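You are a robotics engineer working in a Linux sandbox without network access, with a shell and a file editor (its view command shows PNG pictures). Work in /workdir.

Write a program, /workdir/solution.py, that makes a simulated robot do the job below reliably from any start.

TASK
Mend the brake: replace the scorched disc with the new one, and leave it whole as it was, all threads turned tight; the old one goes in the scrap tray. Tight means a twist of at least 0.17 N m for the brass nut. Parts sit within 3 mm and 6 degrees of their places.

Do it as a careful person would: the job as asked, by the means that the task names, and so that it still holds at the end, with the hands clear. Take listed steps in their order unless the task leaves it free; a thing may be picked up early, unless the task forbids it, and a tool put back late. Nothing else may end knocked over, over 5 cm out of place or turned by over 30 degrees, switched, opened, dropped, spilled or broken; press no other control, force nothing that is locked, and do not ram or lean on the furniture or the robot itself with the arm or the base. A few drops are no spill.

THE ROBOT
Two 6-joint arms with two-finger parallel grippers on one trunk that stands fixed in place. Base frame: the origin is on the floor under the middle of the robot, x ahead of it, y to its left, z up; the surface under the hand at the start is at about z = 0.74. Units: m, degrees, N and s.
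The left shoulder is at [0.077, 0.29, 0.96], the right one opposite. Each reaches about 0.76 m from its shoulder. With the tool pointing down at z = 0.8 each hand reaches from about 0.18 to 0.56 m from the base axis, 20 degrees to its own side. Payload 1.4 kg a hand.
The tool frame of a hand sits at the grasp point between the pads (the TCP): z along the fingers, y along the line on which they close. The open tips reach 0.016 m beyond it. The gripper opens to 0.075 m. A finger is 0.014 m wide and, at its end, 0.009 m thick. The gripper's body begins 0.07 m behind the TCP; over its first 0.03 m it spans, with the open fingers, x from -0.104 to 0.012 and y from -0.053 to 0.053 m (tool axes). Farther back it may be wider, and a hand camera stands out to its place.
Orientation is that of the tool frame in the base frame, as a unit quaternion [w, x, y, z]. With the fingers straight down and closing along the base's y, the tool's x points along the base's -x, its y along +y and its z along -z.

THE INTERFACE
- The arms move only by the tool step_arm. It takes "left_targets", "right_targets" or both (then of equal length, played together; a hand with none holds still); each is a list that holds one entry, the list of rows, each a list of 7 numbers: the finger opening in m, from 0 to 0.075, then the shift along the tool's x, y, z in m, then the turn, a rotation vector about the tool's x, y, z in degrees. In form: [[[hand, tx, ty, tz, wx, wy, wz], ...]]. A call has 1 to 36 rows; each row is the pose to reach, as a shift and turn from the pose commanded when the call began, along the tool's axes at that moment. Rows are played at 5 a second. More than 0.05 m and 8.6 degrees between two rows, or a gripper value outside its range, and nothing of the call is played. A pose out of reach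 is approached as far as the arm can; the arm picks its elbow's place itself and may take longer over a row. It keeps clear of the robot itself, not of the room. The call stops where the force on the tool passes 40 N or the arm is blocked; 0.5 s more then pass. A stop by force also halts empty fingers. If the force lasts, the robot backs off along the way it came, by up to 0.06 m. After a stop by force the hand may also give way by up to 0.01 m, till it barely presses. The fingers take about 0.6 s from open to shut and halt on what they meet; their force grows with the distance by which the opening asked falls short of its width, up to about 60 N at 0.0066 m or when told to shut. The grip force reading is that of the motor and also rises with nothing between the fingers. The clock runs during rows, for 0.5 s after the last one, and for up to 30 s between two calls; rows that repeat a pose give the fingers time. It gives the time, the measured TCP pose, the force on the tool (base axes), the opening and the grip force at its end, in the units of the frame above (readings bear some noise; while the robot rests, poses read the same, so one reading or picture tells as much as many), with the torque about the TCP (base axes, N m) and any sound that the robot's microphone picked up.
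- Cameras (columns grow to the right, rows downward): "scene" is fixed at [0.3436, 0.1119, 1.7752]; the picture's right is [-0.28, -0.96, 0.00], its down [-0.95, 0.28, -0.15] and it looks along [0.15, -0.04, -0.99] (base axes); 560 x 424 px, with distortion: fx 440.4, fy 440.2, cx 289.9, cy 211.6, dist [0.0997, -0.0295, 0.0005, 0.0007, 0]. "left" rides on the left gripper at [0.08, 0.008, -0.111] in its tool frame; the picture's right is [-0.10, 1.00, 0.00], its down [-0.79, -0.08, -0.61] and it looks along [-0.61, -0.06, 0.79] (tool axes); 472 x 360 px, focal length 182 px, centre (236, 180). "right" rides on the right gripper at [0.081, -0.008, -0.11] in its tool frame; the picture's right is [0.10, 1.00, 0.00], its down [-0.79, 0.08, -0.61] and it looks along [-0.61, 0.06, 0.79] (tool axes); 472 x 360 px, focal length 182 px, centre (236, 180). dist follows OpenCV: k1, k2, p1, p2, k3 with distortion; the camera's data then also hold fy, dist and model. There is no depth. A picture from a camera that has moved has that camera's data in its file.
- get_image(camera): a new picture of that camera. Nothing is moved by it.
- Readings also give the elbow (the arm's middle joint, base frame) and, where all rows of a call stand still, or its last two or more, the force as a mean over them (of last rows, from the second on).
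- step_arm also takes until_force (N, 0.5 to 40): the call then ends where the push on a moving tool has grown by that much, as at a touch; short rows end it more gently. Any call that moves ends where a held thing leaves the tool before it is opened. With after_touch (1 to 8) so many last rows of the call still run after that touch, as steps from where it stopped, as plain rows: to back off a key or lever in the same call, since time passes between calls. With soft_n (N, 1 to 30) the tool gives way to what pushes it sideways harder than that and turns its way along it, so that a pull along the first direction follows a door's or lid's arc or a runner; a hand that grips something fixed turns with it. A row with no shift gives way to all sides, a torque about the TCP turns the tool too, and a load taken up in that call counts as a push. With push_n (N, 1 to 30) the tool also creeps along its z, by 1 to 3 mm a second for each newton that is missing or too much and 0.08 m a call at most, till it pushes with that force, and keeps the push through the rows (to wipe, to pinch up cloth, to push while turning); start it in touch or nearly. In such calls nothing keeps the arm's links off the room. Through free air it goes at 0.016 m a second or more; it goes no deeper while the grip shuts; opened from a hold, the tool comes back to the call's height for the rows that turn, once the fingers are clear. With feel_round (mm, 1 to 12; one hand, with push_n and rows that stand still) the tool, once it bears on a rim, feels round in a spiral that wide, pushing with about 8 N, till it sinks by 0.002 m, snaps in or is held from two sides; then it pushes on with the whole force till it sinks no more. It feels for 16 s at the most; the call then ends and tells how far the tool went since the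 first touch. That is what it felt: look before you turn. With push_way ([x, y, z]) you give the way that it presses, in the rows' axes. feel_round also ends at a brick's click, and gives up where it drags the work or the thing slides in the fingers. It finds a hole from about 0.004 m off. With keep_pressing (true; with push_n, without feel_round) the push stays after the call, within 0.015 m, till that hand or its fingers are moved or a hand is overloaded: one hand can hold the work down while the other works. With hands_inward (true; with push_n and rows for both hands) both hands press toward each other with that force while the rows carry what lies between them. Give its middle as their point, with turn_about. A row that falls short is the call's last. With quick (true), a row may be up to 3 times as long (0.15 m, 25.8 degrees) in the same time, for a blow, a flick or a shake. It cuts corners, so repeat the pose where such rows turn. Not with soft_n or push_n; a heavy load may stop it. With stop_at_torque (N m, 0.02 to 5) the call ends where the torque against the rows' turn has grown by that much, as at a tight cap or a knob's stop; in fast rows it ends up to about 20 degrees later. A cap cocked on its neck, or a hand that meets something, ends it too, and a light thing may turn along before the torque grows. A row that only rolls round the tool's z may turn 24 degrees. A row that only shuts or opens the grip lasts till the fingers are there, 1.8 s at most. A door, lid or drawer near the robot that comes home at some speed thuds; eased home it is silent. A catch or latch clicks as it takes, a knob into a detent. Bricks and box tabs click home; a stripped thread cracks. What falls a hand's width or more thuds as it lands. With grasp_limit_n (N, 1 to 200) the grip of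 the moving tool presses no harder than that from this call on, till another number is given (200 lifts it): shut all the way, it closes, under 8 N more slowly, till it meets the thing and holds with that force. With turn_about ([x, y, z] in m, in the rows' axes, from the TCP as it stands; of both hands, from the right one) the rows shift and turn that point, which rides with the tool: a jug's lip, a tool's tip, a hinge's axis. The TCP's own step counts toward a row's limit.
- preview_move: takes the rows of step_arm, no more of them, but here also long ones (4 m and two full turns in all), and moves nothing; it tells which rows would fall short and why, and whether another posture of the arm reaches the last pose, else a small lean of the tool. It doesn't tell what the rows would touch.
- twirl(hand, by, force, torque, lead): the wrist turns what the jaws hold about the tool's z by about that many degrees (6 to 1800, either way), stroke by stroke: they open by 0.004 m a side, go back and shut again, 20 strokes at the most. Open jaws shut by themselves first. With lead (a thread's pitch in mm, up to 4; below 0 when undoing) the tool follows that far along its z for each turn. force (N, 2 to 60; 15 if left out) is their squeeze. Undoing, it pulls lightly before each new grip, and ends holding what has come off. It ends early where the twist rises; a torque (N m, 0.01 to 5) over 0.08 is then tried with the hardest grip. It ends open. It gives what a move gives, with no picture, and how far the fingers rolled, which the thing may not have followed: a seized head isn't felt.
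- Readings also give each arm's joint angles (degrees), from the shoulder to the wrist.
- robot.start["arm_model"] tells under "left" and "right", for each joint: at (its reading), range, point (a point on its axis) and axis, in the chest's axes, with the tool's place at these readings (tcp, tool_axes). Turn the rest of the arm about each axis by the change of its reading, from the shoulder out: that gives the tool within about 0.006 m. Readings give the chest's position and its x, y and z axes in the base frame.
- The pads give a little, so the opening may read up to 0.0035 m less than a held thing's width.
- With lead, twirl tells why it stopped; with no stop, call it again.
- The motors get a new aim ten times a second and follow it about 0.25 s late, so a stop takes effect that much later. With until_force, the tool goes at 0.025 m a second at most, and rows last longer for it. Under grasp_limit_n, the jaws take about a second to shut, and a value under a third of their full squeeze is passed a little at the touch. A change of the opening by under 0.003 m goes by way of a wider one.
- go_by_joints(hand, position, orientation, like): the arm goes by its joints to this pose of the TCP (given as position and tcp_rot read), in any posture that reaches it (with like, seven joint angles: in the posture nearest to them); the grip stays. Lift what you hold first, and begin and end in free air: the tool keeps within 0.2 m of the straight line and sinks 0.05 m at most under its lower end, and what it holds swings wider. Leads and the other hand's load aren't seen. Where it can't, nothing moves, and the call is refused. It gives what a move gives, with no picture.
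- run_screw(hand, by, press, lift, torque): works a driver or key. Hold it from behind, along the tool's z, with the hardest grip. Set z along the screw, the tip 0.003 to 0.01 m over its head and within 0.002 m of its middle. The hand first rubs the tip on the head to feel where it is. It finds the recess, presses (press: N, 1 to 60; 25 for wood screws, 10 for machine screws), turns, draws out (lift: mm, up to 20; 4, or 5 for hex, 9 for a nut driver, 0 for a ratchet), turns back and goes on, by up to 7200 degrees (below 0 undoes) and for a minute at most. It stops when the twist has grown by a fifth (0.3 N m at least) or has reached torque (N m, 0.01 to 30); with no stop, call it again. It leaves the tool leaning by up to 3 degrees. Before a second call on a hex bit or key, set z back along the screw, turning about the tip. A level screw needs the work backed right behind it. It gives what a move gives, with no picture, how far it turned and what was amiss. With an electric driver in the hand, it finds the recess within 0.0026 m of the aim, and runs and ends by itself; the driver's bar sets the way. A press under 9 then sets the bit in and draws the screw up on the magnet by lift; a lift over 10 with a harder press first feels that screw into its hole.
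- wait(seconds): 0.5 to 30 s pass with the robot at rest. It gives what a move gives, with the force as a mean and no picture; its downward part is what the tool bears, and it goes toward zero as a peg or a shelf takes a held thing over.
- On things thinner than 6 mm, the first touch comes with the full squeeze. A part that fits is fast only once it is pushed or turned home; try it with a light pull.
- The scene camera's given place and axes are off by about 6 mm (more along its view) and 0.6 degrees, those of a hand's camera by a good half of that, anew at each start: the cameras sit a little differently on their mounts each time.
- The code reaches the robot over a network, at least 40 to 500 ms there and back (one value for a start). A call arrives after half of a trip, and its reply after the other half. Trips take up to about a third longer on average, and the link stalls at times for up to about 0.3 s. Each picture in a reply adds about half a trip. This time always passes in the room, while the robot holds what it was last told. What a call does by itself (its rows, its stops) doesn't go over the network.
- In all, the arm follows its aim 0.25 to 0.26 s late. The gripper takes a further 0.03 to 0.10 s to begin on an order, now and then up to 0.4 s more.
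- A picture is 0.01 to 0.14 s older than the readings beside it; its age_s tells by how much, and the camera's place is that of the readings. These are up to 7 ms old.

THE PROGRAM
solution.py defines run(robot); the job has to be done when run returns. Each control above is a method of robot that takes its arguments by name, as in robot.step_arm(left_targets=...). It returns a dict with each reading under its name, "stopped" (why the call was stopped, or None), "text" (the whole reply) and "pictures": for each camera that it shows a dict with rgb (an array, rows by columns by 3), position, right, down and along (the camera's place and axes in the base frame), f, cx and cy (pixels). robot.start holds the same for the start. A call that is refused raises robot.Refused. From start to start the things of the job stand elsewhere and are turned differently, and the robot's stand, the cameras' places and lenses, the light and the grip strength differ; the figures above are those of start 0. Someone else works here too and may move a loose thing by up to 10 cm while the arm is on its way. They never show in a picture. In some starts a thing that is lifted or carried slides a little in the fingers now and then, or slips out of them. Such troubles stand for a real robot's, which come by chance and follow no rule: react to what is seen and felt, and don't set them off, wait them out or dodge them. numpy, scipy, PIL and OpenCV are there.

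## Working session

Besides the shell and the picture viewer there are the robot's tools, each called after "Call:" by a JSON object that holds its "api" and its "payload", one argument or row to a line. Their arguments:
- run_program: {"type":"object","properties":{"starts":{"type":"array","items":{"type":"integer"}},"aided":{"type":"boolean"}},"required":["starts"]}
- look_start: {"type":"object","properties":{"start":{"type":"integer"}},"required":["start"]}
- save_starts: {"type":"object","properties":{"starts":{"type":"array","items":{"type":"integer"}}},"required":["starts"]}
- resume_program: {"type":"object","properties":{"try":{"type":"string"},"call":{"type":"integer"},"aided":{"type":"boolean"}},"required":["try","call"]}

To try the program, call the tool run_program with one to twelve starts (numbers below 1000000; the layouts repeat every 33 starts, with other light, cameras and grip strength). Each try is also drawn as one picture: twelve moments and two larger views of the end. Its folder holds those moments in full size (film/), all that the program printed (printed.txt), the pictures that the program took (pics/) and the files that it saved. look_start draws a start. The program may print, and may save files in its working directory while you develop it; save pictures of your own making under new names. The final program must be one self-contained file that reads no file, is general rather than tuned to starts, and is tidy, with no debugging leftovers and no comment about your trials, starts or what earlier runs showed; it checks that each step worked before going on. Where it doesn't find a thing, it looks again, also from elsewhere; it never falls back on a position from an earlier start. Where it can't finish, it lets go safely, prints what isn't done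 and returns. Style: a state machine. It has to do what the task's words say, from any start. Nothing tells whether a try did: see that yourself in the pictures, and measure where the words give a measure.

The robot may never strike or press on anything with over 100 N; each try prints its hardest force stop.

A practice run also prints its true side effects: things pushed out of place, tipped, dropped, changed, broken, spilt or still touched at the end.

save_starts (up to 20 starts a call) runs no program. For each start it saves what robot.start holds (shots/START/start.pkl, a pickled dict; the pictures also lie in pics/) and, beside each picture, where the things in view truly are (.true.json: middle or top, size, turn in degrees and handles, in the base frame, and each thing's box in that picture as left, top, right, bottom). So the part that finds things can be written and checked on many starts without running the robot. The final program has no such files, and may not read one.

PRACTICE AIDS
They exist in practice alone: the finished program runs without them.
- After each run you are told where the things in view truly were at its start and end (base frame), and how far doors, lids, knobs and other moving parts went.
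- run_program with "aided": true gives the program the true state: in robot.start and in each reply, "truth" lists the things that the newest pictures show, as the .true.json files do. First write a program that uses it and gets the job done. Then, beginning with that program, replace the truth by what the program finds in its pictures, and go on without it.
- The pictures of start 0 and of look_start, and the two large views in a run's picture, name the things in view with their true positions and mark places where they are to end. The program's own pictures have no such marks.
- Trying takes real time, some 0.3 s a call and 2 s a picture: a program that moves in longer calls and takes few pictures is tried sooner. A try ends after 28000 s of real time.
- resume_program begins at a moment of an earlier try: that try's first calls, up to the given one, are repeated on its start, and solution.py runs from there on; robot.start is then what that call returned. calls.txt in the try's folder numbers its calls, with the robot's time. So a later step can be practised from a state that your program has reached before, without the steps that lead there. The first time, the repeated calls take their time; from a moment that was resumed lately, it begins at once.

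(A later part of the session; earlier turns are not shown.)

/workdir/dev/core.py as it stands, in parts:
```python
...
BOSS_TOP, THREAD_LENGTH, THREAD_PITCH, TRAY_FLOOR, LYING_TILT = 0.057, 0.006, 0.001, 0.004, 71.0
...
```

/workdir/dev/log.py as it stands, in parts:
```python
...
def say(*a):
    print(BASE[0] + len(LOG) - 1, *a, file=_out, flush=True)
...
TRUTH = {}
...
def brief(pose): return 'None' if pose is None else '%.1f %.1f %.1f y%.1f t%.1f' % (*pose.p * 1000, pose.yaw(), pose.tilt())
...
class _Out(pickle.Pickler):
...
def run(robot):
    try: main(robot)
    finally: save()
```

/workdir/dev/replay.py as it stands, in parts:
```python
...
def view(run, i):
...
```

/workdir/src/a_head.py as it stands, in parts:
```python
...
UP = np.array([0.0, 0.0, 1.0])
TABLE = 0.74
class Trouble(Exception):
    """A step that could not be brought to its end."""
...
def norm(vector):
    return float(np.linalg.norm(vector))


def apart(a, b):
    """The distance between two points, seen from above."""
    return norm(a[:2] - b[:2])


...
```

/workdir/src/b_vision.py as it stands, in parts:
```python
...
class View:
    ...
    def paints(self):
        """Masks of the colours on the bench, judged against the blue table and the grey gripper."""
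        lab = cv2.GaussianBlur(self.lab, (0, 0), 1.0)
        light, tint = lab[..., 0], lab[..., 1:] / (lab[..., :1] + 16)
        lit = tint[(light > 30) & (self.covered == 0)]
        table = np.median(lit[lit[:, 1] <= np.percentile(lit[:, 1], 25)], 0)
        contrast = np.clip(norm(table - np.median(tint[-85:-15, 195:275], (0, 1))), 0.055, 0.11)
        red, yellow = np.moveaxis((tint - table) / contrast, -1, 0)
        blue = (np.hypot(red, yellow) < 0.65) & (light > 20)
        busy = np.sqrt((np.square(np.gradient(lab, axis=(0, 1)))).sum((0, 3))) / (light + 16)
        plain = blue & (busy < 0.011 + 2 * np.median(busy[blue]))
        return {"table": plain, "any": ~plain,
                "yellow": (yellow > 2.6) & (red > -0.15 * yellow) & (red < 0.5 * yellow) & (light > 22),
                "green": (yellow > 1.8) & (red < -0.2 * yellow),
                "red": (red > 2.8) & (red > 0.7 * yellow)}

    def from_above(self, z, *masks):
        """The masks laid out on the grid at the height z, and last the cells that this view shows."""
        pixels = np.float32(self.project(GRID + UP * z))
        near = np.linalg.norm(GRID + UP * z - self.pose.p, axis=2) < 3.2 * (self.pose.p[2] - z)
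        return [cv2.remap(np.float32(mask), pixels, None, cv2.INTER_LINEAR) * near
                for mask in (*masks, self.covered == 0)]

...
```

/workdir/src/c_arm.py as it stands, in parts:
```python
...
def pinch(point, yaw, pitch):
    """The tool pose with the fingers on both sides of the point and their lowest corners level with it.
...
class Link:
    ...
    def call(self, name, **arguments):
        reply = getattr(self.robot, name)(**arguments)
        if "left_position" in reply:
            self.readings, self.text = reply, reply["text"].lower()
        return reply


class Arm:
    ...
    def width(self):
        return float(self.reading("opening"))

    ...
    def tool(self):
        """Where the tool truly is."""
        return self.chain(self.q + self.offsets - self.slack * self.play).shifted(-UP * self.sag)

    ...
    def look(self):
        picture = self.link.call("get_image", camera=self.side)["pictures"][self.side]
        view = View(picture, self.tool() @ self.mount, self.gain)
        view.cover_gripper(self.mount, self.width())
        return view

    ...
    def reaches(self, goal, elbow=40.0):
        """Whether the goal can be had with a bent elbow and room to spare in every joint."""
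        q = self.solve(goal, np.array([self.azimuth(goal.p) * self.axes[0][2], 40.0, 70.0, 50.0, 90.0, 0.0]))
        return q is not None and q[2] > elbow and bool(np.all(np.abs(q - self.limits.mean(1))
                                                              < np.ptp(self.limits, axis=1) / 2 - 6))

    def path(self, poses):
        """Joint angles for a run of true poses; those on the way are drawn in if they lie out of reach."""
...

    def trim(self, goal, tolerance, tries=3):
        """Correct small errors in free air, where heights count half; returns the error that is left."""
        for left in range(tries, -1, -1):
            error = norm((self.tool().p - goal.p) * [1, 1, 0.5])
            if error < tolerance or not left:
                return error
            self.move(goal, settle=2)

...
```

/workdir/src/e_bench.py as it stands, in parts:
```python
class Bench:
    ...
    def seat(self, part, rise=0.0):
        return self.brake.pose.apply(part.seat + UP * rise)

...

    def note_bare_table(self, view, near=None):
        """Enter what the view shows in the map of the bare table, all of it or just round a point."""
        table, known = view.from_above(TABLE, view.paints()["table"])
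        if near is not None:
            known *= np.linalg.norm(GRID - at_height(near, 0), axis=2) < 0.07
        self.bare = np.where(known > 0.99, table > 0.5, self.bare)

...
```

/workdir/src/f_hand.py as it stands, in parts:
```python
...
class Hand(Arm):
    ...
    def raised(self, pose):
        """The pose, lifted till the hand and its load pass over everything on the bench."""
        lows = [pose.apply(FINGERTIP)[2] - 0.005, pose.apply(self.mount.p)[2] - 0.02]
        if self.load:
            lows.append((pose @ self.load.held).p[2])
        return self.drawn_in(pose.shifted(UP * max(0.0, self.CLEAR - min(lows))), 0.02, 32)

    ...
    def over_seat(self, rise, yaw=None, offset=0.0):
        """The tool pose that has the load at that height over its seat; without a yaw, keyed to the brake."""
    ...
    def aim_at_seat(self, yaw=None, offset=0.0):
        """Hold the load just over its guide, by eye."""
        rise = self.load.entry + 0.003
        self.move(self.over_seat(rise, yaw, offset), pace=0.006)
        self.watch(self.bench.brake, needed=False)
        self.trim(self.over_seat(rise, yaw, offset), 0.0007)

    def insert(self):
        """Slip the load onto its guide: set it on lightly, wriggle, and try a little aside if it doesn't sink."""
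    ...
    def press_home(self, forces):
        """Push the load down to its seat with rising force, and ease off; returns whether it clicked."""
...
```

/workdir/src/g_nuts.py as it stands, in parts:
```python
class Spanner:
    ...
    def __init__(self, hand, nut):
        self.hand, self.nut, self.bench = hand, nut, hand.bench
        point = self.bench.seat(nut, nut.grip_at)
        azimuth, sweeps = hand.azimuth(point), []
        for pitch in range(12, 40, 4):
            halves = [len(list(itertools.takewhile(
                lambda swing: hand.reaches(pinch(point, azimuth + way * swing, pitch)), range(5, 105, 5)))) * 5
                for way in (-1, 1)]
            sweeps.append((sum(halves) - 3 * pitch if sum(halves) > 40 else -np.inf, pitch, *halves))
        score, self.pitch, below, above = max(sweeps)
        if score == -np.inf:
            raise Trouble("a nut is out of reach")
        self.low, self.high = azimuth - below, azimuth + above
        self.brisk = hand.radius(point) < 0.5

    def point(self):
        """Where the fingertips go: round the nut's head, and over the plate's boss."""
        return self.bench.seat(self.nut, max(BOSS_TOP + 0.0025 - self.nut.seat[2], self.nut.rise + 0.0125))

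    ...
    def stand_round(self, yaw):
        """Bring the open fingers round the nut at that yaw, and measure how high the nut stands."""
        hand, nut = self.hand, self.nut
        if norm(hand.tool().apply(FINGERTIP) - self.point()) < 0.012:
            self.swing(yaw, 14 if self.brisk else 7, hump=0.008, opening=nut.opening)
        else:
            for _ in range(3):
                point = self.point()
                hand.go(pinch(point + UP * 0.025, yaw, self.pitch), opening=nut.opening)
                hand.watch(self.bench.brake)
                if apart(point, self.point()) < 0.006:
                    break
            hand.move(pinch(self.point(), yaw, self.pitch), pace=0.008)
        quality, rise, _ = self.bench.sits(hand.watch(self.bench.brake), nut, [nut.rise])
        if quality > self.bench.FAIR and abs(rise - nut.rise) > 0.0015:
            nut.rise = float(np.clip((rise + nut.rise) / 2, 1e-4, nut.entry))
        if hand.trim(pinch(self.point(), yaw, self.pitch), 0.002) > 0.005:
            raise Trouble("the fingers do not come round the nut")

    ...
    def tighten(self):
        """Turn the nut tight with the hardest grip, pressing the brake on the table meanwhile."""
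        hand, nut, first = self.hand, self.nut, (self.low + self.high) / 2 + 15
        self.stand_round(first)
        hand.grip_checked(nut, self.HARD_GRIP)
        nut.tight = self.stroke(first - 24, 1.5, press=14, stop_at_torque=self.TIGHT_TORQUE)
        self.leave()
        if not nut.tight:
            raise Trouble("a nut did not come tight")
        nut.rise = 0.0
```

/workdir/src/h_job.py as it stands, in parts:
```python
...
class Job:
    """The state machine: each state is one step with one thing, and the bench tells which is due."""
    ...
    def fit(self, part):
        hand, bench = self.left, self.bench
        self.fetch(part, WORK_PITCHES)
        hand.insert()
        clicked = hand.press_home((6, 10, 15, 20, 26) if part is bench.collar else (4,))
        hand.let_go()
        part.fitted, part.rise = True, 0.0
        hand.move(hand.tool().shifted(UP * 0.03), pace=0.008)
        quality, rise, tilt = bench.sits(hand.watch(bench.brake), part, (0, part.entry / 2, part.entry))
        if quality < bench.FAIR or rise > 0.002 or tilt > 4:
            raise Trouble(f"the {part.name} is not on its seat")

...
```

View /tmp/a.png

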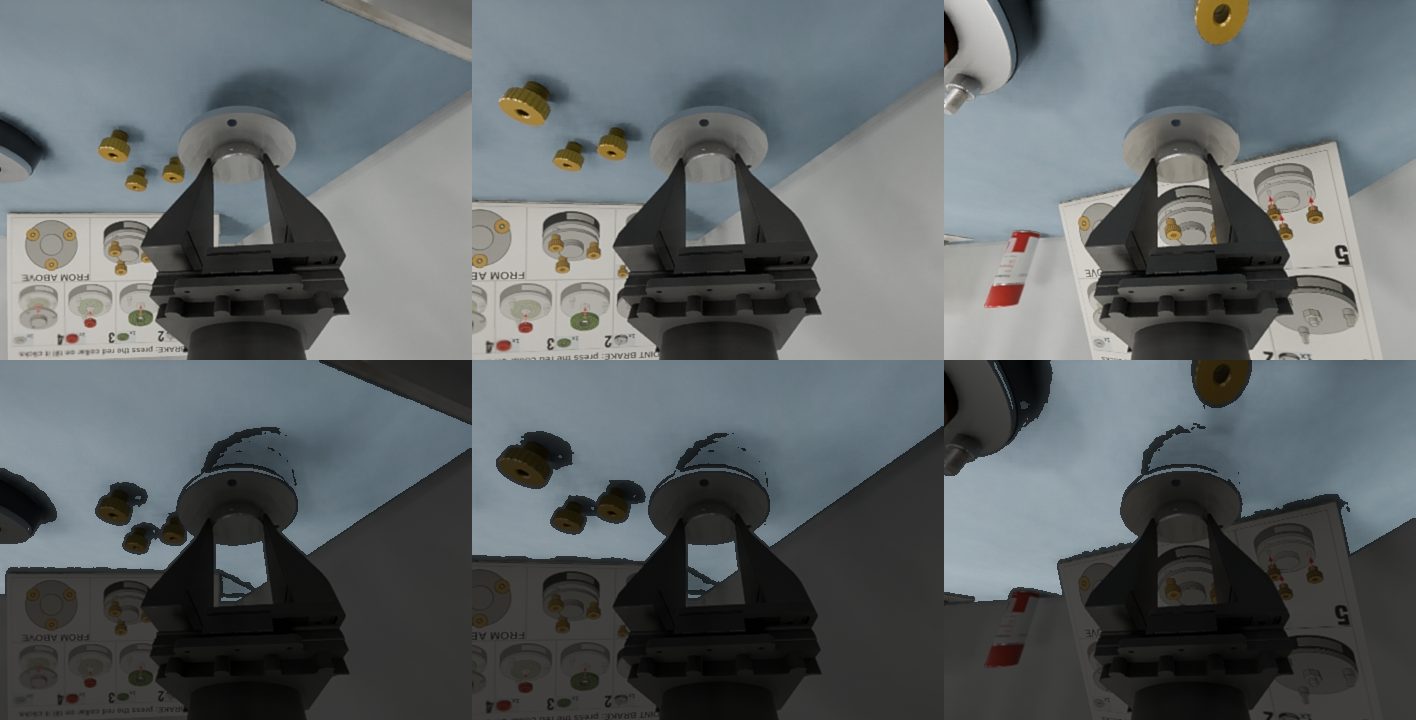

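```bash
cd /workdir && python3 - <<'E'
import sys; sys.path.insert(0,'dev'); from sub import sub
sub('b_vision.py',('return {"table": plain, "any": ~plain,','return {"blue": blue, "table": plain, "any": ~plain,'))
sub('e_bench.py',('''    def note_bare_table(self, view, near=None):
        """Enter what the view shows in the map of the bare table, all of it or just round a point."""
        table, known = view.from_above(TABLE, view.paints()["table"])
''','''    def note_bare_table(self, view, near=None):
        """Enter the view, all of it or just round a point, in the map of bare table; shadows don't spoil that."""
        paints = view.paints()
        table, blue, known = view.from_above(TABLE, paints["table"], paints["blue"])
'''),("np.where(known > 0.99, table > 0.5, self.bare)","np.where(known > 0.99, (table > 0.5) | self.bare & (blue > 0.5), self.bare)"))
sub('c_arm.py',('''    def trim(self, goal, tolerance, tries=3):
        """Correct small errors in free air, where heights count half; returns the error that is left."""
        for left in range(tries, -1, -1):
            error = norm((self.tool().p - goal.p) * [1, 1, 0.5])
            if error < tolerance or not left:
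''','''    def trim(self, goal, tolerance, tries=3):
        """Correct small errors in free air; returns what is left, as a share of the tolerance (2 mm in height)."""
        for left in range(tries, -1, -1):
            error = max(apart(self.tool().p, goal.p) / tolerance, abs(self.tool().p[2] - goal.p[2]) / 0.002)
            if error < 1 or not left:
'''))
sub('f_hand.py',("self.trim(self.over_seat(rise, yaw, offset), 0.0007)","self.trim(self.over_seat(rise, yaw, offset), 0.0008)"),
("rise = self.load.entry + 0.003\n","rise = self.load.entry + 0.0035\n"),
("max(0.0, self.CLEAR - min(lows))), 0.02, 32)","max(0.0, self.CLEAR - min(lows))), 0.04, 32)"))
sub('g_nuts.py',("for pitch in range(12, 40, 4):","for pitch in range(12, 44, 4):"),
('''            halves = [len(list(itertools.takewhile(
                lambda swing: hand.reaches(pinch(point, azimuth + way * swing, pitch)), range(5, 105, 5)))) * 5
                for way in (-1, 1)]
''','''            halves = [next((swing - 5 for swing in range(5, 105, 5)
                            if not hand.reaches(pinch(point, azimuth + way * swing, pitch), 46)), 100)
                      for way in (-1, 1)]
'''),
("max(BOSS_TOP + 0.0025 - self.nut.seat[2], self.nut.rise + 0.0125)","max(BOSS_TOP + 0.004 - self.nut.seat[2], self.nut.rise + 0.013)"),
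("if hand.trim(pinch(self.point(), yaw, self.pitch), 0.002) > 0.005:","if hand.trim(pinch(self.point(), yaw, self.pitch), 0.0028) > 1.8:"),
('''        if not nut.tight:
            raise Trouble("a nut did not come tight")
        nut.rise = 0.0
''','''        nut.rise = 0.0 if nut.tight else 0.0006
        if not nut.tight:
            raise Trouble("a nut did not come tight")
'''))
sub('h_job.py',('''        clicked = hand.press_home((6, 10, 15, 20, 26) if part is bench.collar else (4,))
''','''        if part is not bench.collar:
            hand.press_home([4])
        elif not hand.press_home([6, 10, 15, 20, 26]):
            raise Trouble("the collar does not click")
'''))
E
cat > dev/x_stat.py <<'E'

class Quit(BaseException): pass
_recover = Job.recover
NTROUBLE = [0]
def recover(self, hand):
    lost = hand.load and abs(hand.width() - hand.load.width) > 0.006
    NTROUBLE[0] += 1
    if lost or NTROUBLE[0] > 10:
        say('LOST' if lost else 'GIVE UP', hand.load and hand.load.name, brief(hand.tool()))
        self.link.call('wait', seconds=3)
        with open('lost.pkl', 'wb') as f: _Out(f).dump((self, {k: v for k, v in self.link.readings.items() if k != 'pictures'}, None))
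        hand.look(); TRUTH['old'] = (); self.link.call('get_image', camera='scene'); raise Quit
    _recover(self, hand)
Job.recover = recover
def main(robot):
    try: Job(robot).run()
    except Quit: pass
E
dev/build.sh dev/log.py dev/x_stat.py; cd dev; export OMP_NUM_THREADS=1; (python3 mock.py 23 2>&1 | tail -4) & (python3 mock.py 0 2>&1 | tail -4); wait; python3 lay.py 2>/dev/null | head -36
```

```text
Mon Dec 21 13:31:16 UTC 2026
start 0 The brake is mended.
   clock 1294.1 calls 423 pics 174 cpu 56 [('l', 'collar', 24), ('l', 'new', 24), ('l', 'nut', 12), ('l', 'nut', 20), ('l', 'old', 24), ('l', 'plate', 24), ('r', 'old', 24)]
start 23 The brake is mended.
   clock 1622.4 calls 496 pics 196 cpu 60 [('l', 'collar', 24), ('l', 'new', 24), ('l', 'nut', 12), ('l', 'nut', 24), ('l', 'nut', 32), ('l', 'old', 24), ('l', 'plate', 24), ('r', 'old', 24)]
0  | brake 0.505 0.110 y -90 L0.484 R0.605 | new d 0.394 -0.026 y  19 L0.467 R0.432 | scrap 0.509 -0.150 y 159 L0.636 R0.473 L [0.3029, 0.1342] R [0.3194, -0.0924] []
1  | brake 0.505 0.060 y -90 L0.506 R0.572 | new d 0.472 -0.062 y 179 L0.548 R0.476 | scrap 0.478 -0.222 y -82 L0.669 R0.425 L [0.3116, 0.113] R [0.3091, -0.1339] []
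2  | brake 0.505 0.060 y -90 L0.506 R0.572 | new d 0.551 -0.043 y-157 L0.599 R0.554 | scrap 0.483 -0.165 y-166 L0.629 R0.444 L [0.2909, 0.1632] R [0.2578, -0.0828] [('door lev', [0.139, 0.522])]
3  | brake 0.505 0.060 y -90 L0.506 R0.572 | new d 0.395 0.121 y  97 L0.380 R0.538 | scrap 0.465 -0.078 y-107 L0.554 R0.462 L [0.2899, 0.1688] R [0.267, -0.0588] []
4  | brake 0.505 0.060 y -90 L0.506 R0.572 | new d 0.475 0.187 y 155 L0.430 R0.640 | scrap 0.516 -0.119 y-113 L0.619 R0.491 L [0.3052, 0.1391] R [0.2652, -0.0685] []
5  | brake 0.455 0.210 y -90 L0.405 R0.645 | new d 0.402 0.104 y-139 L0.394 R0.529 | scrap 0.420 -0.038 y-107 L0.494 R0.445 L [0.3546, 0.3091] R [0.2714, -0.0268] [('steel cy', [0.384, -0.349]), ('output f', [0.485, -0.33])]
6  | brake 0.505 0.110 y -90 L0.484 R0.605 | new d 0.618 -0.083 y 139 L0.677 R0.599 | scrap 0.444 -0.050 y  25 L0.520 R0.458 L [0.3034, 0.1332] R [0.3212, -0.0957] []
7  | brake 0.505 0.110 y -90 L0.484 R0.605 | new d 0.431 -0.027 y  50 L0.495 R0.461 | scrap 0.528 -0.162 y 162 L0.658 R0.488 L [0.3284, 0.2208] R [0.2639, -0.0666] []
8  | brake 0.505 0.060 y -90 L0.506 R0.572 | new d 0.477 -0.109 y  61 L0.584 R0.459 | scrap 0.570 -0.242 y -64 L0.744 R0.513 L [0.3154, 0.1009] R [0.3116, -0.1143] []
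9  | brake 0.505 0.210 y -90 L0.454 R0.677 | new d 0.405 0.210 y 159 L0.357 R0.616 | scrap 0.432 -0.054 y -92 L0.514 R0.446 L [0.3541, 0.2874] R [0.2714, -0.0056] [('steel cy', [0.434, -0.349])]
10  | brake 0.455 0.160 y -90 L0.419 R0.606 | new d 0.348 0.017 y -86 L0.404 R0.428 | scrap 0.397 -0.130 y -55 L0.546 R0.377 L [0.2827, 0.1788] R [0.2678, -0.0489] []
11  | brake 0.505 0.110 y -90 L0.484 R0.605 | new d 0.407 -0.028 y 148 L0.477 R0.441 | scrap 0.556 -0.088 y-119 L0.630 R0.539 L [0.2868, 0.1725] R [0.3137, -0.1153] []
12  | brake 0.405 0.160 y -90 L0.372 R0.575 | new d 0.465 0.043 y -37 L0.480 R0.531 | scrap 0.512 -0.101 y -88 L0.604 R0.494 L [0.3183, 0.2365] R [0.2675, -0.0408] [('brake le', [0.707, 0.139])]
13  | brake 0.555 0.160 y -90 L0.514 R0.676 | new d 0.446 0.167 y  -5 L0.408 R0.606 | scrap 0.498 -0.026 y 106 L0.546 R0.517 L [0.3309, 0.2168] R [0.267, -0.0513] []
14  | brake 0.405 0.160 y -90 L0.372 R0.575 | new d 0.423 0.061 y -16 L0.435 R0.512 | scrap 0.401 -0.108 y-148 L0.532 R0.391 L [0.2918, 0.2676] R [0.2669, -0.0482] []
15  | brake 0.405 0.160 y -90 L0.372 R0.575 | new d 0.283 0.126 y-157 L0.283 R0.481 | scrap 0.371 -0.053 y -69 L0.470 R0.397 L [0.3105, 0.313] R [0.2703, -0.0276] [('door lev', [0.039, 0.622])]
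16  | brake 0.555 0.160 y -90 L0.514 R0.676 | new d 0.640 0.056 y-151 L0.629 R0.681 | scrap 0.541 -0.152 y -72 L0.660 R0.503 L [0.3219, 0.229] R [0.2642, -0.0652] []
17  | brake 0.505 0.110 y -90 L0.484 R0.605 | new d 0.575 -0.056 y-121 L0.626 R0.570 | scrap 0.637 -0.186 y -79 L0.754 R0.588 L [0.3305, 0.2152] R [0.3092, -0.1198] [('door lev', [0.139, 0.572])]
18  | brake 0.555 0.160 y -90 L0.514 R0.676 | new d 0.586 0.032 y -54 L0.590 R0.622 | scrap 0.501 -0.120 y -87 L0.609 R0.476 L [0.2923, 0.1576] R [0.2665, -0.0535] []
19  | brake 0.505 0.160 y -90 L0.467 R0.640 | new d 0.412 -0.106 y -99 L0.537 R0.402 | scrap 0.538 -0.068 y  28 L0.603 R0.531 L [0.2327, 0.4929] R [0.2682, -0.047] [('door lev', [0.139, 0.622]), ('door', [-0.15, 0.622])]
20  | brake 0.505 0.110 y -90 L0.484 R0.605 | new d 0.456 -0.040 y 156 L0.522 R0.474 | scrap 0.495 -0.186 y-118 L0.652 R0.450 L [0.3297, 0.2165] R [0.266, -0.0642] []
21  | brake 0.455 0.210 y -90 L0.405 R0.645 | new d 0.522 0.043 y-167 L0.529 R0.575 | scrap 0.479 -0.109 y -84 L0.586 R0.460 L [0.312, 0.2904] R [0.2708, -0.0266] [('steel cy', [0.384, -0.349]), ('output f', [0.485, -0.33])]
22  | brake 0.405 0.160 y -90 L0.372 R0.575 | new d 0.308 0.044 y -37 L0.356 R0.424 | scrap 0.463 -0.080 y -86 L0.554 R0.459 L [0.3078, 0.2481] R [0.2705, -0.0191] [('brake le', [0.685, 0.278])]
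23  | brake 0.555 0.110 y -90 L0.530 R0.643 | new d 0.475 -0.017 y-156 L0.522 R0.502 | scrap 0.582 -0.203 y -82 L0.725 R0.531 L [0.3063, 0.1317] R [0.3176, -0.1025] []
24  | brake 0.505 0.110 y -90 L0.484 R0.605 | new d 0.693 0.056 y-101 L0.678 R0.726 | scrap 0.620 -0.067 y-103 L0.670 R0.607 L [0.3191, 0.2355] R [0.2689, -0.0521] []
25  | brake 0.505 0.210 y -90 L0.454 R0.677 | new d 0.538 0.087 y-167 L0.523 R0.615 | scrap 0.464 -0.050 y -88 L0.535 R0.475 L [0.299, 0.3031] R [0.2696, -0.0151] [('door lev', [0.139, 0.672]), ('steel cy', [0.434, -0.349])]
26  | brake 0.455 0.160 y -90 L0.419 R0.606 | new d 0.626 0.125 y-179 L0.592 R0.708 | scrap 0.501 0.005 y 103 L0.531 R0.536 L [0.3163, 0.2363] R [0.2684, -0.0354] []
27  | brake 0.455 0.160 y -90 L0.419 R0.606 | new d 0.308 0.048 y-168 L0.354 R0.427 | scrap 0.402 -0.163 y-107 L0.576 R0.368 L [0.3319, 0.2162] R [0.2677, -0.068] []
28  | brake 0.505 0.110 y -90 L0.484 R0.605 | new d 0.456 -0.076 y  -3 L0.546 R0.455 | scrap 0.597 -0.169 y -65 L0.713 R0.553 L [0.2948, 0.1567] R [0.3107, -0.1172] []
29  | brake 0.555 0.210 y -90 L0.503 R0.711 | new d 0.561 0.056 y 152 L0.557 R0.615 | scrap 0.601 -0.064 y-101 L0.652 R0.590 L [0.3091, 0.2484] R [0.265, -0.0623] [('steel cy', [0.484, -0.349])]
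30  | brake 0.505 0.110 y -90 L0.484 R0.605 | new d 0.504 -0.034 y-101 L0.556 R0.518 | scrap 0.616 -0.178 y-107 L0.733 R0.569 L [0.343, 0.1967] R [0.2641, -0.068] [('scorched', [0.505, 0.11])]
31  | brake 0.505 0.110 y -90 L0.484 R0.605 | new d 0.434 -0.212 y-104 L0.634 R0.384 | scrap 0.542 -0.054 y -68 L0.598 R0.541 L [0.3059, 0.1289] R [0.2609, -0.0676] []
32  | brake 0.505 0.110 y -90 L0.484 R0.605 | new d 0.577 -0.066 y-140 L0.633 R0.567 | scrap 0.446 -0.184 y -61 L0.619 R0.403 L [0.3047, 0.1312] R [0.3178, -0.0994] []
```

Call:
{"api": "run_program", "payload": {
  "starts": [100,101,102,104,107,108,111,114,116,122,123,128],
  "aided": true
}}

```text
start 100: the program ran to its end; ended at 1304 s after 621 calls; force stops 0; side effects: brake collar is still touched; picture: runs/015_start100/film.png
truly, at the start (base frame, m): new disc middle [0.472, -0.062, 0.744], turned 179.0 degrees; end plate middle [0.505, 0.06, 0.788], turned -90.0 degrees; brass nut middle [0.544, 0.06, 0.798], turned -90.0 degrees; brass nut middle [0.486, 0.094, 0.798], turned -90.0 degrees; brass nut middle [0.486, 0.026, 0.798], turned -90.0 degrees; scrap tray top [0.478, -0.222, 0.744], turned -82.0 degrees; brake body middle [0.505, 0.06, 0.767], turned -90.0 degrees; scrap tray middle [0.478, -0.222, 0.754], turned -82.0 degrees
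truly, at the end (base frame, m): new disc middle [0.505, 0.061, 0.774], turned 154.0 degrees; end plate middle [0.558, 0.238, 0.749], turned -35.0 degrees; retaining collar middle [0.505, 0.061, 0.784], turned -74.0 degrees; brass nut middle [0.42, 0.2, 0.753], turned -28.0 degrees; brass nut middle [0.465, 0.24, 0.753], turned -135.0 degrees; brass nut middle [0.477, 0.187, 0.753], turned -76.0 degrees; scorched disc middle [0.476, -0.222, 0.748], turned -104.0 degrees; scrap tray top [0.478, -0.222, 0.744], turned -82.0 degrees; brake body middle [0.505, 0.061, 0.767], turned -90.0 degrees; scrap tray middle [0.478, -0.222, 0.754], turned -82.0 degrees; steel cycloid disc middle [0.434, -0.499, 0.744], turned -55.0 degrees; brake leaflet middle [0.84, 0.136, 0.873], turned -95.0 degrees; bronze cycloid disc middle [0.434, -0.599, 0.744], turned -75.0 degrees; output flange middle [0.535, -0.48, 0.769], turned -80.0 degrees; eccentric cam middle [0.525, -0.55, 0.744], turned 20.0 degrees; eccentric cam middle [0.525, -0.61, 0.744], turned -50.0 degrees
fit: the collar does not click
fit: the collar does not click
fit: the collar does not click
fit: the collar does not click
fit: the collar does not click
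fit: the collar does not click

start 101: the program ran to its end; ended at 1165 s after 520 calls; force stops 0; side effects: brake collar is still touched; picture: runs/015_start101/film.png
truly, at the start (base frame, m): new disc middle [0.551, -0.043, 0.744], turned -157.0 degrees; end plate middle [0.505, 0.06, 0.788], turned -90.0 degrees; brass nut middle [0.544, 0.06, 0.798], turned -90.0 degrees; brass nut middle [0.486, 0.094, 0.798], turned -90.0 degrees; brass nut middle [0.486, 0.026, 0.798], turned -90.0 degrees; scrap tray top [0.483, -0.165, 0.744], turned -166.0 degrees; scrap tray middle [0.483, -0.165, 0.754], turned -166.0 degrees; brake body middle [0.505, 0.06, 0.767], turned -90.0 degrees; steel cycloid disc middle [0.434, -0.499, 0.744], turned -55.0 degrees
truly, at the end (base frame, m): new disc middle [0.504, 0.063, 0.774], turned 156.0 degrees; end plate middle [0.568, 0.231, 0.749], turned -38.0 degrees; retaining collar middle [0.504, 0.063, 0.784], turned -89.0 degrees; brass nut middle [0.427, 0.216, 0.753], turned -23.0 degrees; scorched disc middle [0.488, -0.168, 0.748], turned -81.0 degrees; scrap tray top [0.483, -0.165, 0.744], turned -166.0 degrees; brake body middle [0.504, 0.063, 0.767], turned -87.0 degrees; scrap tray middle [0.483, -0.165, 0.754], turned -166.0 degrees; steel cycloid disc middle [0.434, -0.499, 0.744], turned -55.0 degrees; brake leaflet middle [0.827, 0.154, 0.873], turned -76.0 degrees; bronze cycloid disc middle [0.434, -0.599, 0.744], turned -75.0 degrees; output flange middle [0.535, -0.48, 0.769], turned -80.0 degrees; eccentric cam middle [0.525, -0.55, 0.744], turned 20.0 degrees; eccentric cam middle [0.525, -0.61, 0.744], turned -50.0 degrees
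fit: the new disc cannot be taken where it is
fit: the collar does not click
fit: the collar does not click
fit: the collar does not click
fit: the collar does not click
fit: the collar does not click

start 102: the program ran to its end; ended at 1111 s after 485 calls; force stops 0; side effects: brake collar is still touched; picture: runs/015_start102/film.png
truly, at the start (base frame, m): new disc middle [0.395, 0.121, 0.744], turned 97.0 degrees; end plate middle [0.505, 0.06, 0.788], turned -90.0 degrees; brass nut middle [0.544, 0.06, 0.798], turned -90.0 degrees; brass nut middle [0.486, 0.094, 0.798], turned -90.0 degrees; brass nut middle [0.486, 0.026, 0.798], turned -90.0 degrees; scrap tray top [0.465, -0.078, 0.744], turned -107.0 degrees; brake body middle [0.505, 0.06, 0.767], turned -90.0 degrees; scrap tray middle [0.465, -0.078, 0.754], turned -107.0 degrees
truly, at the end (base frame, m): new disc middle [0.503, 0.063, 0.774], turned 32.0 degrees; end plate middle [0.568, 0.231, 0.749], turned -37.0 degrees; retaining collar middle [0.504, 0.063, 0.784], turned -91.0 degrees; brass nut middle [0.427, 0.205, 0.753], turned -145.0 degrees; scorched disc middle [0.467, -0.077, 0.748], turned -75.0 degrees; scrap tray top [0.465, -0.078, 0.744], turned -107.0 degrees; brake body middle [0.504, 0.063, 0.767], turned -88.0 degrees; scrap tray middle [0.465, -0.078, 0.754], turned -107.0 degrees; brake leaflet middle [0.771, -0.002, 0.873], turned -81.0 degrees; steel cycloid disc middle [0.434, -0.499, 0.744], turned -55.0 degrees; bronze cycloid disc middle [0.434, -0.599, 0.744], turned -75.0 degrees; output flange middle [0.535, -0.48, 0.769], turned -80.0 degrees; eccentric cam middle [0.525, -0.55, 0.744], turned 20.0 degrees; eccentric cam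 middle [0.525, -0.61, 0.744], turned -50.0 degrees
fit: the new disc is not where it was
fit: the collar does not click
fit: the collar does not click
fit: the collar does not click
fit: the collar does not click
fit: the collar does not click

start 104: the program ran to its end; ended at 1000 s after 531 calls; force stops 0; side effects: brake collar is still touched; picture: runs/015_start104/film.png
truly, at the start (base frame, m): new disc middle [0.402, 0.104, 0.744], turned -139.0 degrees; end plate middle [0.455, 0.21, 0.788], turned -90.0 degrees; brass nut middle [0.494, 0.21, 0.798], turned -90.0 degrees; brass nut middle [0.436, 0.244, 0.798], turned -90.0 degrees; brass nut middle [0.436, 0.176, 0.798], turned -90.0 degrees; scrap tray top [0.42, -0.038, 0.744], turned -107.0 degrees; scrap tray middle [0.42, -0.038, 0.754], turned -107.0 degrees; brake body middle [0.455, 0.21, 0.767], turned -90.0 degrees; steel cycloid disc middle [0.384, -0.349, 0.744], turned -55.0 degrees; output flange middle [0.485, -0.33, 0.769], turned -80.0 degrees
truly, at the end (base frame, m): new disc middle [0.454, 0.211, 0.774], turned -149.0 degrees; end plate middle [0.504, 0.406, 0.749], turned -14.0 degrees; retaining collar middle [0.455, 0.211, 0.784], turned -92.0 degrees; brass nut middle [0.372, 0.339, 0.753], turned -138.0 degrees; brass nut middle [0.427, 0.34, 0.753], turned -128.0 degrees; scorched disc middle [0.425, -0.036, 0.748], turned -74.0 degrees; scrap tray top [0.421, -0.037, 0.744], turned -107.0 degrees; brake body middle [0.455, 0.211, 0.767], turned -89.0 degrees; scrap tray middle [0.421, -0.037, 0.754], turned -107.0 degrees; bronze cycloid disc middle [0.385, -0.449, 0.744], turned -75.0 degrees; steel cycloid disc middle [0.384, -0.349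, 0.744], turned -55.0 degrees; brake leaflet middle [0.749, 0.13, 0.873], turned -73.0 degrees; eccentric cam middle [0.475, -0.4, 0.744], turned 20.0 degrees; eccentric cam middle [0.475, -0.46, 0.744], turned -50.0 degrees; output flange middle [0.485, -0.33, 0.769], turned -80.0 degrees; reducer base middle [0.445, -0.6, 0.761], turned -90.0 degrees
fit: the collar does not click
fit: the collar does not click
fit: the collar does not click
fit: the collar does not click
fit: the collar does not click
fit: the collar does not click

start 107: the program ran to its end; ended at 1006 s after 323 calls; force stops 0; side effects: none; picture: runs/015_start107/film.png
truly, at the start (base frame, m): new disc middle [0.477, -0.109, 0.744], turned 61.0 degrees; end plate middle [0.505, 0.06, 0.788], turned -90.0 degrees; brass nut middle [0.544, 0.06, 0.798], turned -90.0 degrees; brass nut middle [0.486, 0.094, 0.798], turned -90.0 degrees; brass nut middle [0.486, 0.026, 0.798], turned -90.0 degrees; scrap tray top [0.57, -0.242, 0.744], turned -64.0 degrees; brake body middle [0.505, 0.06, 0.767], turned -90.0 degrees; scrap tray middle [0.57, -0.242, 0.754], turned -64.0 degrees; door lever middle [0.139, 0.522, 1.021], turned to -0.0 degrees (shut 0.0, open 40.0); steel cycloid disc middle [0.434, -0.499, 0.744], turned -55.0 degrees
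truly, at the end (base frame, m): new disc middle [0.477, -0.109, 0.744], turned 61.0 degrees; end plate middle [0.505, 0.06, 0.788], turned -90.0 degrees; brass nut middle [0.538, 0.084, 0.796], turned -32.0 degrees; brass nut middle [0.488, 0.24, 0.753], turned -137.0 degrees; brass nut middle [0.472, 0.187, 0.753], turned -92.0 degrees; scrap tray top [0.57, -0.242, 0.744], turned -64.0 degrees; brake body middle [0.505, 0.06, 0.767], turned -90.0 degrees; brake leaflet middle [0.775, 0.169, 0.873], turned -85.0 degrees; scrap tray middle [0.57, -0.242, 0.754], turned -64.0 degrees; steel cycloid disc middle [0.434, -0.499, 0.744], turned -55.0 degrees; bronze cycloid disc middle [0.434, -0.599, 0.744], turned -75.0 degrees; output flange middle [0.535, -0.48, 0.769], turned -80.0 degrees; eccentric cam middle [0.525, -0.55, 0.744], turned 20.0 degrees; eccentric cam middle [0.525, -0.61, 0.744], turned -50.0 degrees
truly, parts that move: door lever turns from 0 (shut) to 40 (open) degrees: -0 at the start, -0 to -0 on the way, -0 at the end
unscrew: the fingers lost the nut
unscrew: the fingers lost the nut
unscrew: the fingers lost the nut
unscrew: the fingers lost the nut
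unscrew: the fingers lost the nut
unscrew: the fingers lost the nut

start 108: the program ran to its end; ended at 1196 s after 499 calls; force stops 0; side effects: brake collar is still touched; picture: runs/015_start108/film.png
truly, at the start (base frame, m): new disc middle [0.405, 0.21, 0.744], turned 159.0 degrees; end plate middle [0.505, 0.21, 0.788], turned -90.0 degrees; brass nut middle [0.544, 0.21, 0.798], turned -90.0 degrees; brass nut middle [0.486, 0.244, 0.798], turned -90.0 degrees; brass nut middle [0.486, 0.176, 0.798], turned -90.0 degrees; scrap tray top [0.432, -0.054, 0.744], turned -92.0 degrees; scrap tray middle [0.432, -0.054, 0.754], turned -92.0 degrees; brake body middle [0.505, 0.21, 0.767], turned -90.0 degrees; steel cycloid disc middle [0.434, -0.349, 0.744], turned -55.0 degrees; output flange middle [0.535, -0.33, 0.769], turned -80.0 degrees
truly, at the end (base frame, m): new disc middle [0.503, 0.211, 0.774], turned 90.0 degrees; end plate middle [0.566, 0.383, 0.749], turned -20.0 degrees; retaining collar middle [0.503, 0.211, 0.784], turned -91.0 degrees; brass nut middle [0.44, 0.296, 0.753], turned -149.0 degrees; scorched disc middle [0.434, -0.051, 0.748], turned -78.0 degrees; scrap tray top [0.432, -0.054, 0.744], turned -92.0 degrees; brake body middle [0.503, 0.211, 0.767], turned -89.0 degrees; scrap tray middle [0.432, -0.054, 0.754], turned -92.0 degrees; brake leaflet middle [0.779, 0.075, 0.873], turned -94.0 degrees; bronze cycloid disc middle [0.435, -0.449, 0.744], turned -75.0 degrees; steel cycloid disc middle [0.434, -0.349, 0.744], turned -55.0 degrees; eccentric cam middle [0.525, -0.4, 0.744], turned 20.0 degrees; eccentric cam middle [0.525, -0.46, 0.744], turned -50.0 degrees; output flange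 middle [0.535, -0.33, 0.769], turned -80.0 degrees; reducer base middle [0.495, -0.6, 0.761], turned -90.0 degrees
fit: the collar does not click
fit: the collar does not click
fit: the collar does not click
fit: the collar does not click
fit: the collar does not click
fit: the collar does not click

start 111: the program ran to its end; ended at 950 s after 454 calls; force stops 0; side effects: brake collar is still touched; picture: runs/015_start111/film.png
truly, at the start (base frame, m): new disc middle [0.465, 0.043, 0.744], turned -36.0 degrees; end plate middle [0.405, 0.16, 0.788], turned -90.0 degrees; brass nut middle [0.444, 0.16, 0.798], turned -90.0 degrees; brass nut middle [0.385, 0.194, 0.798], turned -90.0 degrees; brass nut middle [0.385, 0.126, 0.798], turned -90.0 degrees; scrap tray top [0.512, -0.1, 0.744], turned -88.0 degrees; brake body middle [0.405, 0.16, 0.767], turned -90.0 degrees; scrap tray middle [0.512, -0.1, 0.754], turned -88.0 degrees; brake leaflet middle [0.707, 0.139, 0.873], turned -87.0 degrees; steel cycloid disc middle [0.334, -0.399, 0.744], turned -55.0 degrees; output flange middle [0.435, -0.38, 0.769], turned -80.0 degrees
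truly, at the end (base frame, m): new disc middle [0.405, 0.161, 0.774], turned -86.0 degrees; end plate middle [0.471, 0.329, 0.749], turned -27.0 degrees; retaining collar middle [0.405, 0.161, 0.784], turned -90.0 degrees; brass nut middle [0.339, 0.248, 0.753], turned -138.0 degrees; brass nut middle [0.375, 0.289, 0.753], turned -129.0 degrees; scorched disc middle [0.517, -0.109, 0.748], turned -76.0 degrees; scrap tray top [0.512, -0.1, 0.744], turned -88.0 degrees; brake body middle [0.405, 0.161, 0.767], turned -89.0 degrees; steel cycloid disc middle [0.334, -0.399, 0.744], turned -55.0 degrees; bronze cycloid disc middle [0.335, -0.499, 0.744], turned -75.0 degrees; scrap tray middle [0.512, -0.1, 0.754], turned -88.0 degrees; brake leaflet middle [0.707, 0.139, 0.873], turned -87.0 degrees; output flange middle [0.435, -0.38, 0.769], turned -80.0 degrees; eccentric cam middle [0.425, -0.45, 0.744], turned 20.0 degrees; eccentric cam middle [0.425, -0.51, 0.744], turned -50.0 degrees; reducer base middle [0.395, -0.65, 0.761], turned -90.0 degrees
scrap: the scorched disc cannot be set down there
fit: the collar does not click
fit: the collar does not click
fit: the collar does not click
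fit: the collar does not click
fit: the collar does not click

start 114: the program ran to its end; ended at 359 s after 129 calls; force stops 0; side effects: none; picture: runs/015_start114/film.png
truly, at the start (base frame, m): new disc middle [0.283, 0.126, 0.744], turned -157.0 degrees; end plate middle [0.405, 0.16, 0.788], turned -90.0 degrees; brass nut middle [0.444, 0.16, 0.798], turned -90.0 degrees; brass nut middle [0.386, 0.194, 0.798], turned -90.0 degrees; brass nut middle [0.386, 0.126, 0.798], turned -90.0 degrees; scrap tray top [0.371, -0.053, 0.744], turned -69.0 degrees; brake body middle [0.405, 0.16, 0.767], turned -90.0 degrees; scrap tray middle [0.371, -0.053, 0.754], turned -69.0 degrees
truly, at the end (base frame, m): new disc middle [0.283, 0.126, 0.744], turned -157.0 degrees; end plate middle [0.405, 0.16, 0.788], turned -90.0 degrees; brass nut middle [0.444, 0.16, 0.798], turned -90.0 degrees; brass nut middle [0.398, 0.317, 0.753], turned 127.0 degrees; brass nut middle [0.367, 0.339, 0.753], turned -115.0 degrees; scrap tray top [0.371, -0.053, 0.744], turned -69.0 degrees; brake body middle [0.405, 0.16, 0.767], turned -90.0 degrees; steel cycloid disc middle [0.334, -0.399, 0.744], turned -55.0 degrees; bronze cycloid disc middle [0.335, -0.499, 0.744], turned -75.0 degrees; output flange middle [0.435, -0.38, 0.769], turned -80.0 degrees; eccentric cam middle [0.425, -0.45, 0.744], turned 20.0 degrees; eccentric cam middle [0.425, -0.51, 0.744], turned -50.0 degrees; reducer base middle [0.395, -0.65, 0.761], turned -90.0 degrees; reducer cover middle [0.54, -0.47, 0.75], turned -86.0 degrees; brake leaflet middle [0.768, 0.126, 0.873], turned -77.0 degrees; scrap tray middle [0.371, -0.053, 0.754], turned -69.0 degrees
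unscrew: the left arm was stopped: stopped in row 16 (left hand): the held thing left the tool; the commanded pose is now the measured one

start 116: the program ran to its end; ended at 1330 s after 615 calls; force stops 0; side effects: brake collar is still touched; picture: runs/015_start116/film.png
truly, at the start (base frame, m): new disc middle [0.575, -0.056, 0.744], turned -121.0 degrees; end plate middle [0.505, 0.11, 0.788], turned -90.0 degrees; brass nut middle [0.544, 0.11, 0.798], turned -90.0 degrees; brass nut middle [0.486, 0.144, 0.798], turned -90.0 degrees; brass nut middle [0.486, 0.076, 0.798], turned -90.0 degrees; scrap tray top [0.637, -0.186, 0.744], turned -79.0 degrees; brake body middle [0.505, 0.11, 0.767], turned -90.0 degrees; scrap tray middle [0.637, -0.186, 0.754], turned -79.0 degrees; steel cycloid disc middle [0.434, -0.449, 0.744], turned -55.0 degrees; output flange middle [0.535, -0.43, 0.769], turned -80.0 degrees
truly, at the end (base frame, m): new disc middle [0.502, 0.113, 0.775], turned -148.0 degrees; end plate middle [0.548, 0.304, 0.749], turned -30.0 degrees; retaining collar middle [0.503, 0.113, 0.784], turned -90.0 degrees; brass nut middle [0.427, 0.214, 0.753], turned -76.0 degrees; brass nut middle [0.445, 0.284, 0.753], turned -134.0 degrees; brass nut middle [0.476, 0.239, 0.753], turned -135.0 degrees; scorched disc middle [0.64, -0.185, 0.748], turned -102.0 degrees; scrap tray top [0.637, -0.186, 0.744], turned -79.0 degrees; brake body middle [0.503, 0.113, 0.767], turned -88.0 degrees; brake leaflet middle [0.777, 0.121, 0.873], turned -89.0 degrees; steel cycloid disc middle [0.434, -0.449, 0.744], turned -55.0 degrees; scrap tray middle [0.637, -0.186, 0.754], turned -79.0 degrees; bronze cycloid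 disc middle [0.435, -0.549, 0.744], turned -75.0 degrees; output flange middle [0.535, -0.43, 0.769], turned -80.0 degrees; eccentric cam middle [0.525, -0.5, 0.744], turned 20.0 degrees; eccentric cam middle [0.525, -0.56, 0.744], turned -50.0 degrees
fit: the collar does not click
fit: the collar does not click
fit: the collar does not click
fit: the collar does not click
fit: the collar does not click
fit: the collar does not click

start 122: the program ran to its end; ended at 1451 s after 576 calls; force stops 0; side effects: brake collar is still touched; picture: runs/015_start122/film.png
truly, at the start (base frame, m): new disc middle [0.475, -0.017, 0.744], turned -156.0 degrees; end plate middle [0.555, 0.11, 0.788], turned -90.0 degrees; brass nut middle [0.594, 0.11, 0.798], turned -90.0 degrees; brass nut middle [0.536, 0.144, 0.798], turned -90.0 degrees; brass nut middle [0.536, 0.076, 0.798], turned -90.0 degrees; scrap tray top [0.582, -0.203, 0.744], turned -82.0 degrees; brake body middle [0.555, 0.11, 0.767], turned -90.0 degrees; scrap tray middle [0.582, -0.203, 0.754], turned -82.0 degrees; steel cycloid disc middle [0.484, -0.449, 0.744], turned -55.0 degrees
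truly, at the end (base frame, m): new disc middle [0.551, 0.112, 0.774], turned -153.0 degrees; end plate middle [0.453, 0.197, 0.749], turned -45.0 degrees; retaining collar middle [0.551, 0.112, 0.784], turned -95.0 degrees; brass nut middle [0.484, 0.282, 0.753], turned -100.0 degrees; brass nut middle [0.541, 0.292, 0.753], turned -137.0 degrees; scorched disc middle [0.582, -0.203, 0.748], turned -102.0 degrees; scrap tray top [0.582, -0.203, 0.744], turned -82.0 degrees; brake body middle [0.551, 0.112, 0.767], turned -93.0 degrees; brake leaflet middle [0.794, 0.229, 0.873], turned -97.0 degrees; scrap tray middle [0.582, -0.203, 0.754], turned -82.0 degrees; steel cycloid disc middle [0.484, -0.449, 0.744], turned -55.0 degrees; bronze cycloid disc middle [0.485, -0.549, 0.744], turned -75.0 degrees; output flange middle [0.585, -0.43, 0.769], turned -80.0 degrees; eccentric cam middle [0.575, -0.5, 0.744], turned 20.0 degrees; eccentric cam middle [0.575, -0.56, 0.744], turned -50.0 degrees
truly, parts that move: door lever turns from 0 (shut) to 40 (open) degrees: -0 at the start, -0 to -0 on the way, -0 at the end
fit: the collar does not click
fit: the collar does not click
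fit: the collar does not click
fit: the collar does not click
fit: the collar does not click
fit: the collar does not click

start 123: the program ran to its end; ended at 1101 s after 543 calls; force stops 0; side effects: brake collar is still touched; picture: runs/015_start123/film.png
truly, at the start (base frame, m): new disc middle [0.693, 0.056, 0.744], turned -101.0 degrees; end plate middle [0.505, 0.11, 0.788], turned -90.0 degrees; brass nut middle [0.544, 0.11, 0.798], turned -90.0 degrees; brass nut middle [0.486, 0.144, 0.798], turned -90.0 degrees; brass nut middle [0.486, 0.076, 0.798], turned -90.0 degrees; scrap tray top [0.62, -0.067, 0.744], turned -103.0 degrees; brake body middle [0.505, 0.11, 0.767], turned -90.0 degrees; scrap tray middle [0.62, -0.067, 0.754], turned -103.0 degrees
truly, at the end (base frame, m): new disc middle [0.504, 0.111, 0.774], turned -91.0 degrees; end plate middle [0.562, 0.288, 0.749], turned -30.0 degrees; retaining collar middle [0.504, 0.111, 0.784], turned -90.0 degrees; brass nut middle [0.472, 0.295, 0.753], turned -132.0 degrees; scorched disc middle [0.619, -0.069, 0.748], turned -87.0 degrees; scrap tray top [0.62, -0.069, 0.744], turned -103.0 degrees; brake body middle [0.504, 0.111, 0.767], turned -88.0 degrees; scrap tray middle [0.62, -0.069, 0.754], turned -103.0 degrees; steel cycloid disc middle [0.434, -0.449, 0.744], turned -55.0 degrees; bronze cycloid disc middle [0.435, -0.549, 0.744], turned -75.0 degrees; output flange middle [0.535, -0.43, 0.769], turned -80.0 degrees; brake leaflet middle [0.904, 0.032, 0.873], turned -89.0 degrees; eccentric cam middle [0.525, -0.5, 0.744], turned 20.0 degrees; eccentric cam middle [0.525, -0.56, 0.744], turned -50.0 degrees
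scrap: the scorched disc cannot be set down there
fit: the collar does not click
fit: the collar does not click
fit: the collar does not click
fit: the collar does not click
fit: the collar does not click

start 128: the program ran to its end; ended at 1232 s after 553 calls; force stops 0; side effects: brake collar is still touched; picture: runs/015_start128/film.png
truly, at the start (base frame, m): new disc middle [0.561, 0.056, 0.744], turned 152.0 degrees; end plate middle [0.555, 0.21, 0.788], turned -90.0 degrees; brass nut middle [0.594, 0.21, 0.798], turned -90.0 degrees; brass nut middle [0.536, 0.244, 0.798], turned -90.0 degrees; brass nut middle [0.536, 0.176, 0.798], turned -90.0 degrees; scrap tray top [0.601, -0.064, 0.744], turned -101.0 degrees; brake body middle [0.555, 0.21, 0.767], turned -90.0 degrees; scrap tray middle [0.601, -0.064, 0.754], turned -101.0 degrees; steel cycloid disc middle [0.484, -0.349, 0.744], turned -55.0 degrees
truly, at the end (base frame, m): new disc middle [0.555, 0.21, 0.774], turned 91.0 degrees; end plate middle [0.542, 0.461, 0.749], turned -10.0 degrees; retaining collar middle [0.555, 0.21, 0.784], turned -92.0 degrees; scorched disc middle [0.601, -0.065, 0.748], turned -81.0 degrees; scrap tray top [0.601, -0.064, 0.744], turned -101.0 degrees; brake body middle [0.555, 0.21, 0.767], turned -89.0 degrees; brake leaflet middle [0.806, 0.298, 0.873], turned -97.0 degrees; scrap tray middle [0.601, -0.064, 0.754], turned -101.0 degrees; bronze cycloid disc middle [0.485, -0.449, 0.744], turned -75.0 degrees; steel cycloid disc middle [0.484, -0.349, 0.744], turned -55.0 degrees; output flange middle [0.585, -0.33, 0.769], turned -80.0 degrees; reducer base middle [0.545, -0.6, 0.761], turned -90.0 degrees
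truly, parts that move: door lever turns from 0 (shut) to 40 (open) degrees: -0 at the start, -0 to -0 on the way, -0 at the end
scrap: the scrap tray is not where it was
fit: the collar does not click
fit: the collar does not click
fit: the collar does not click
fit: the collar does not click
fit: the collar does not click
```

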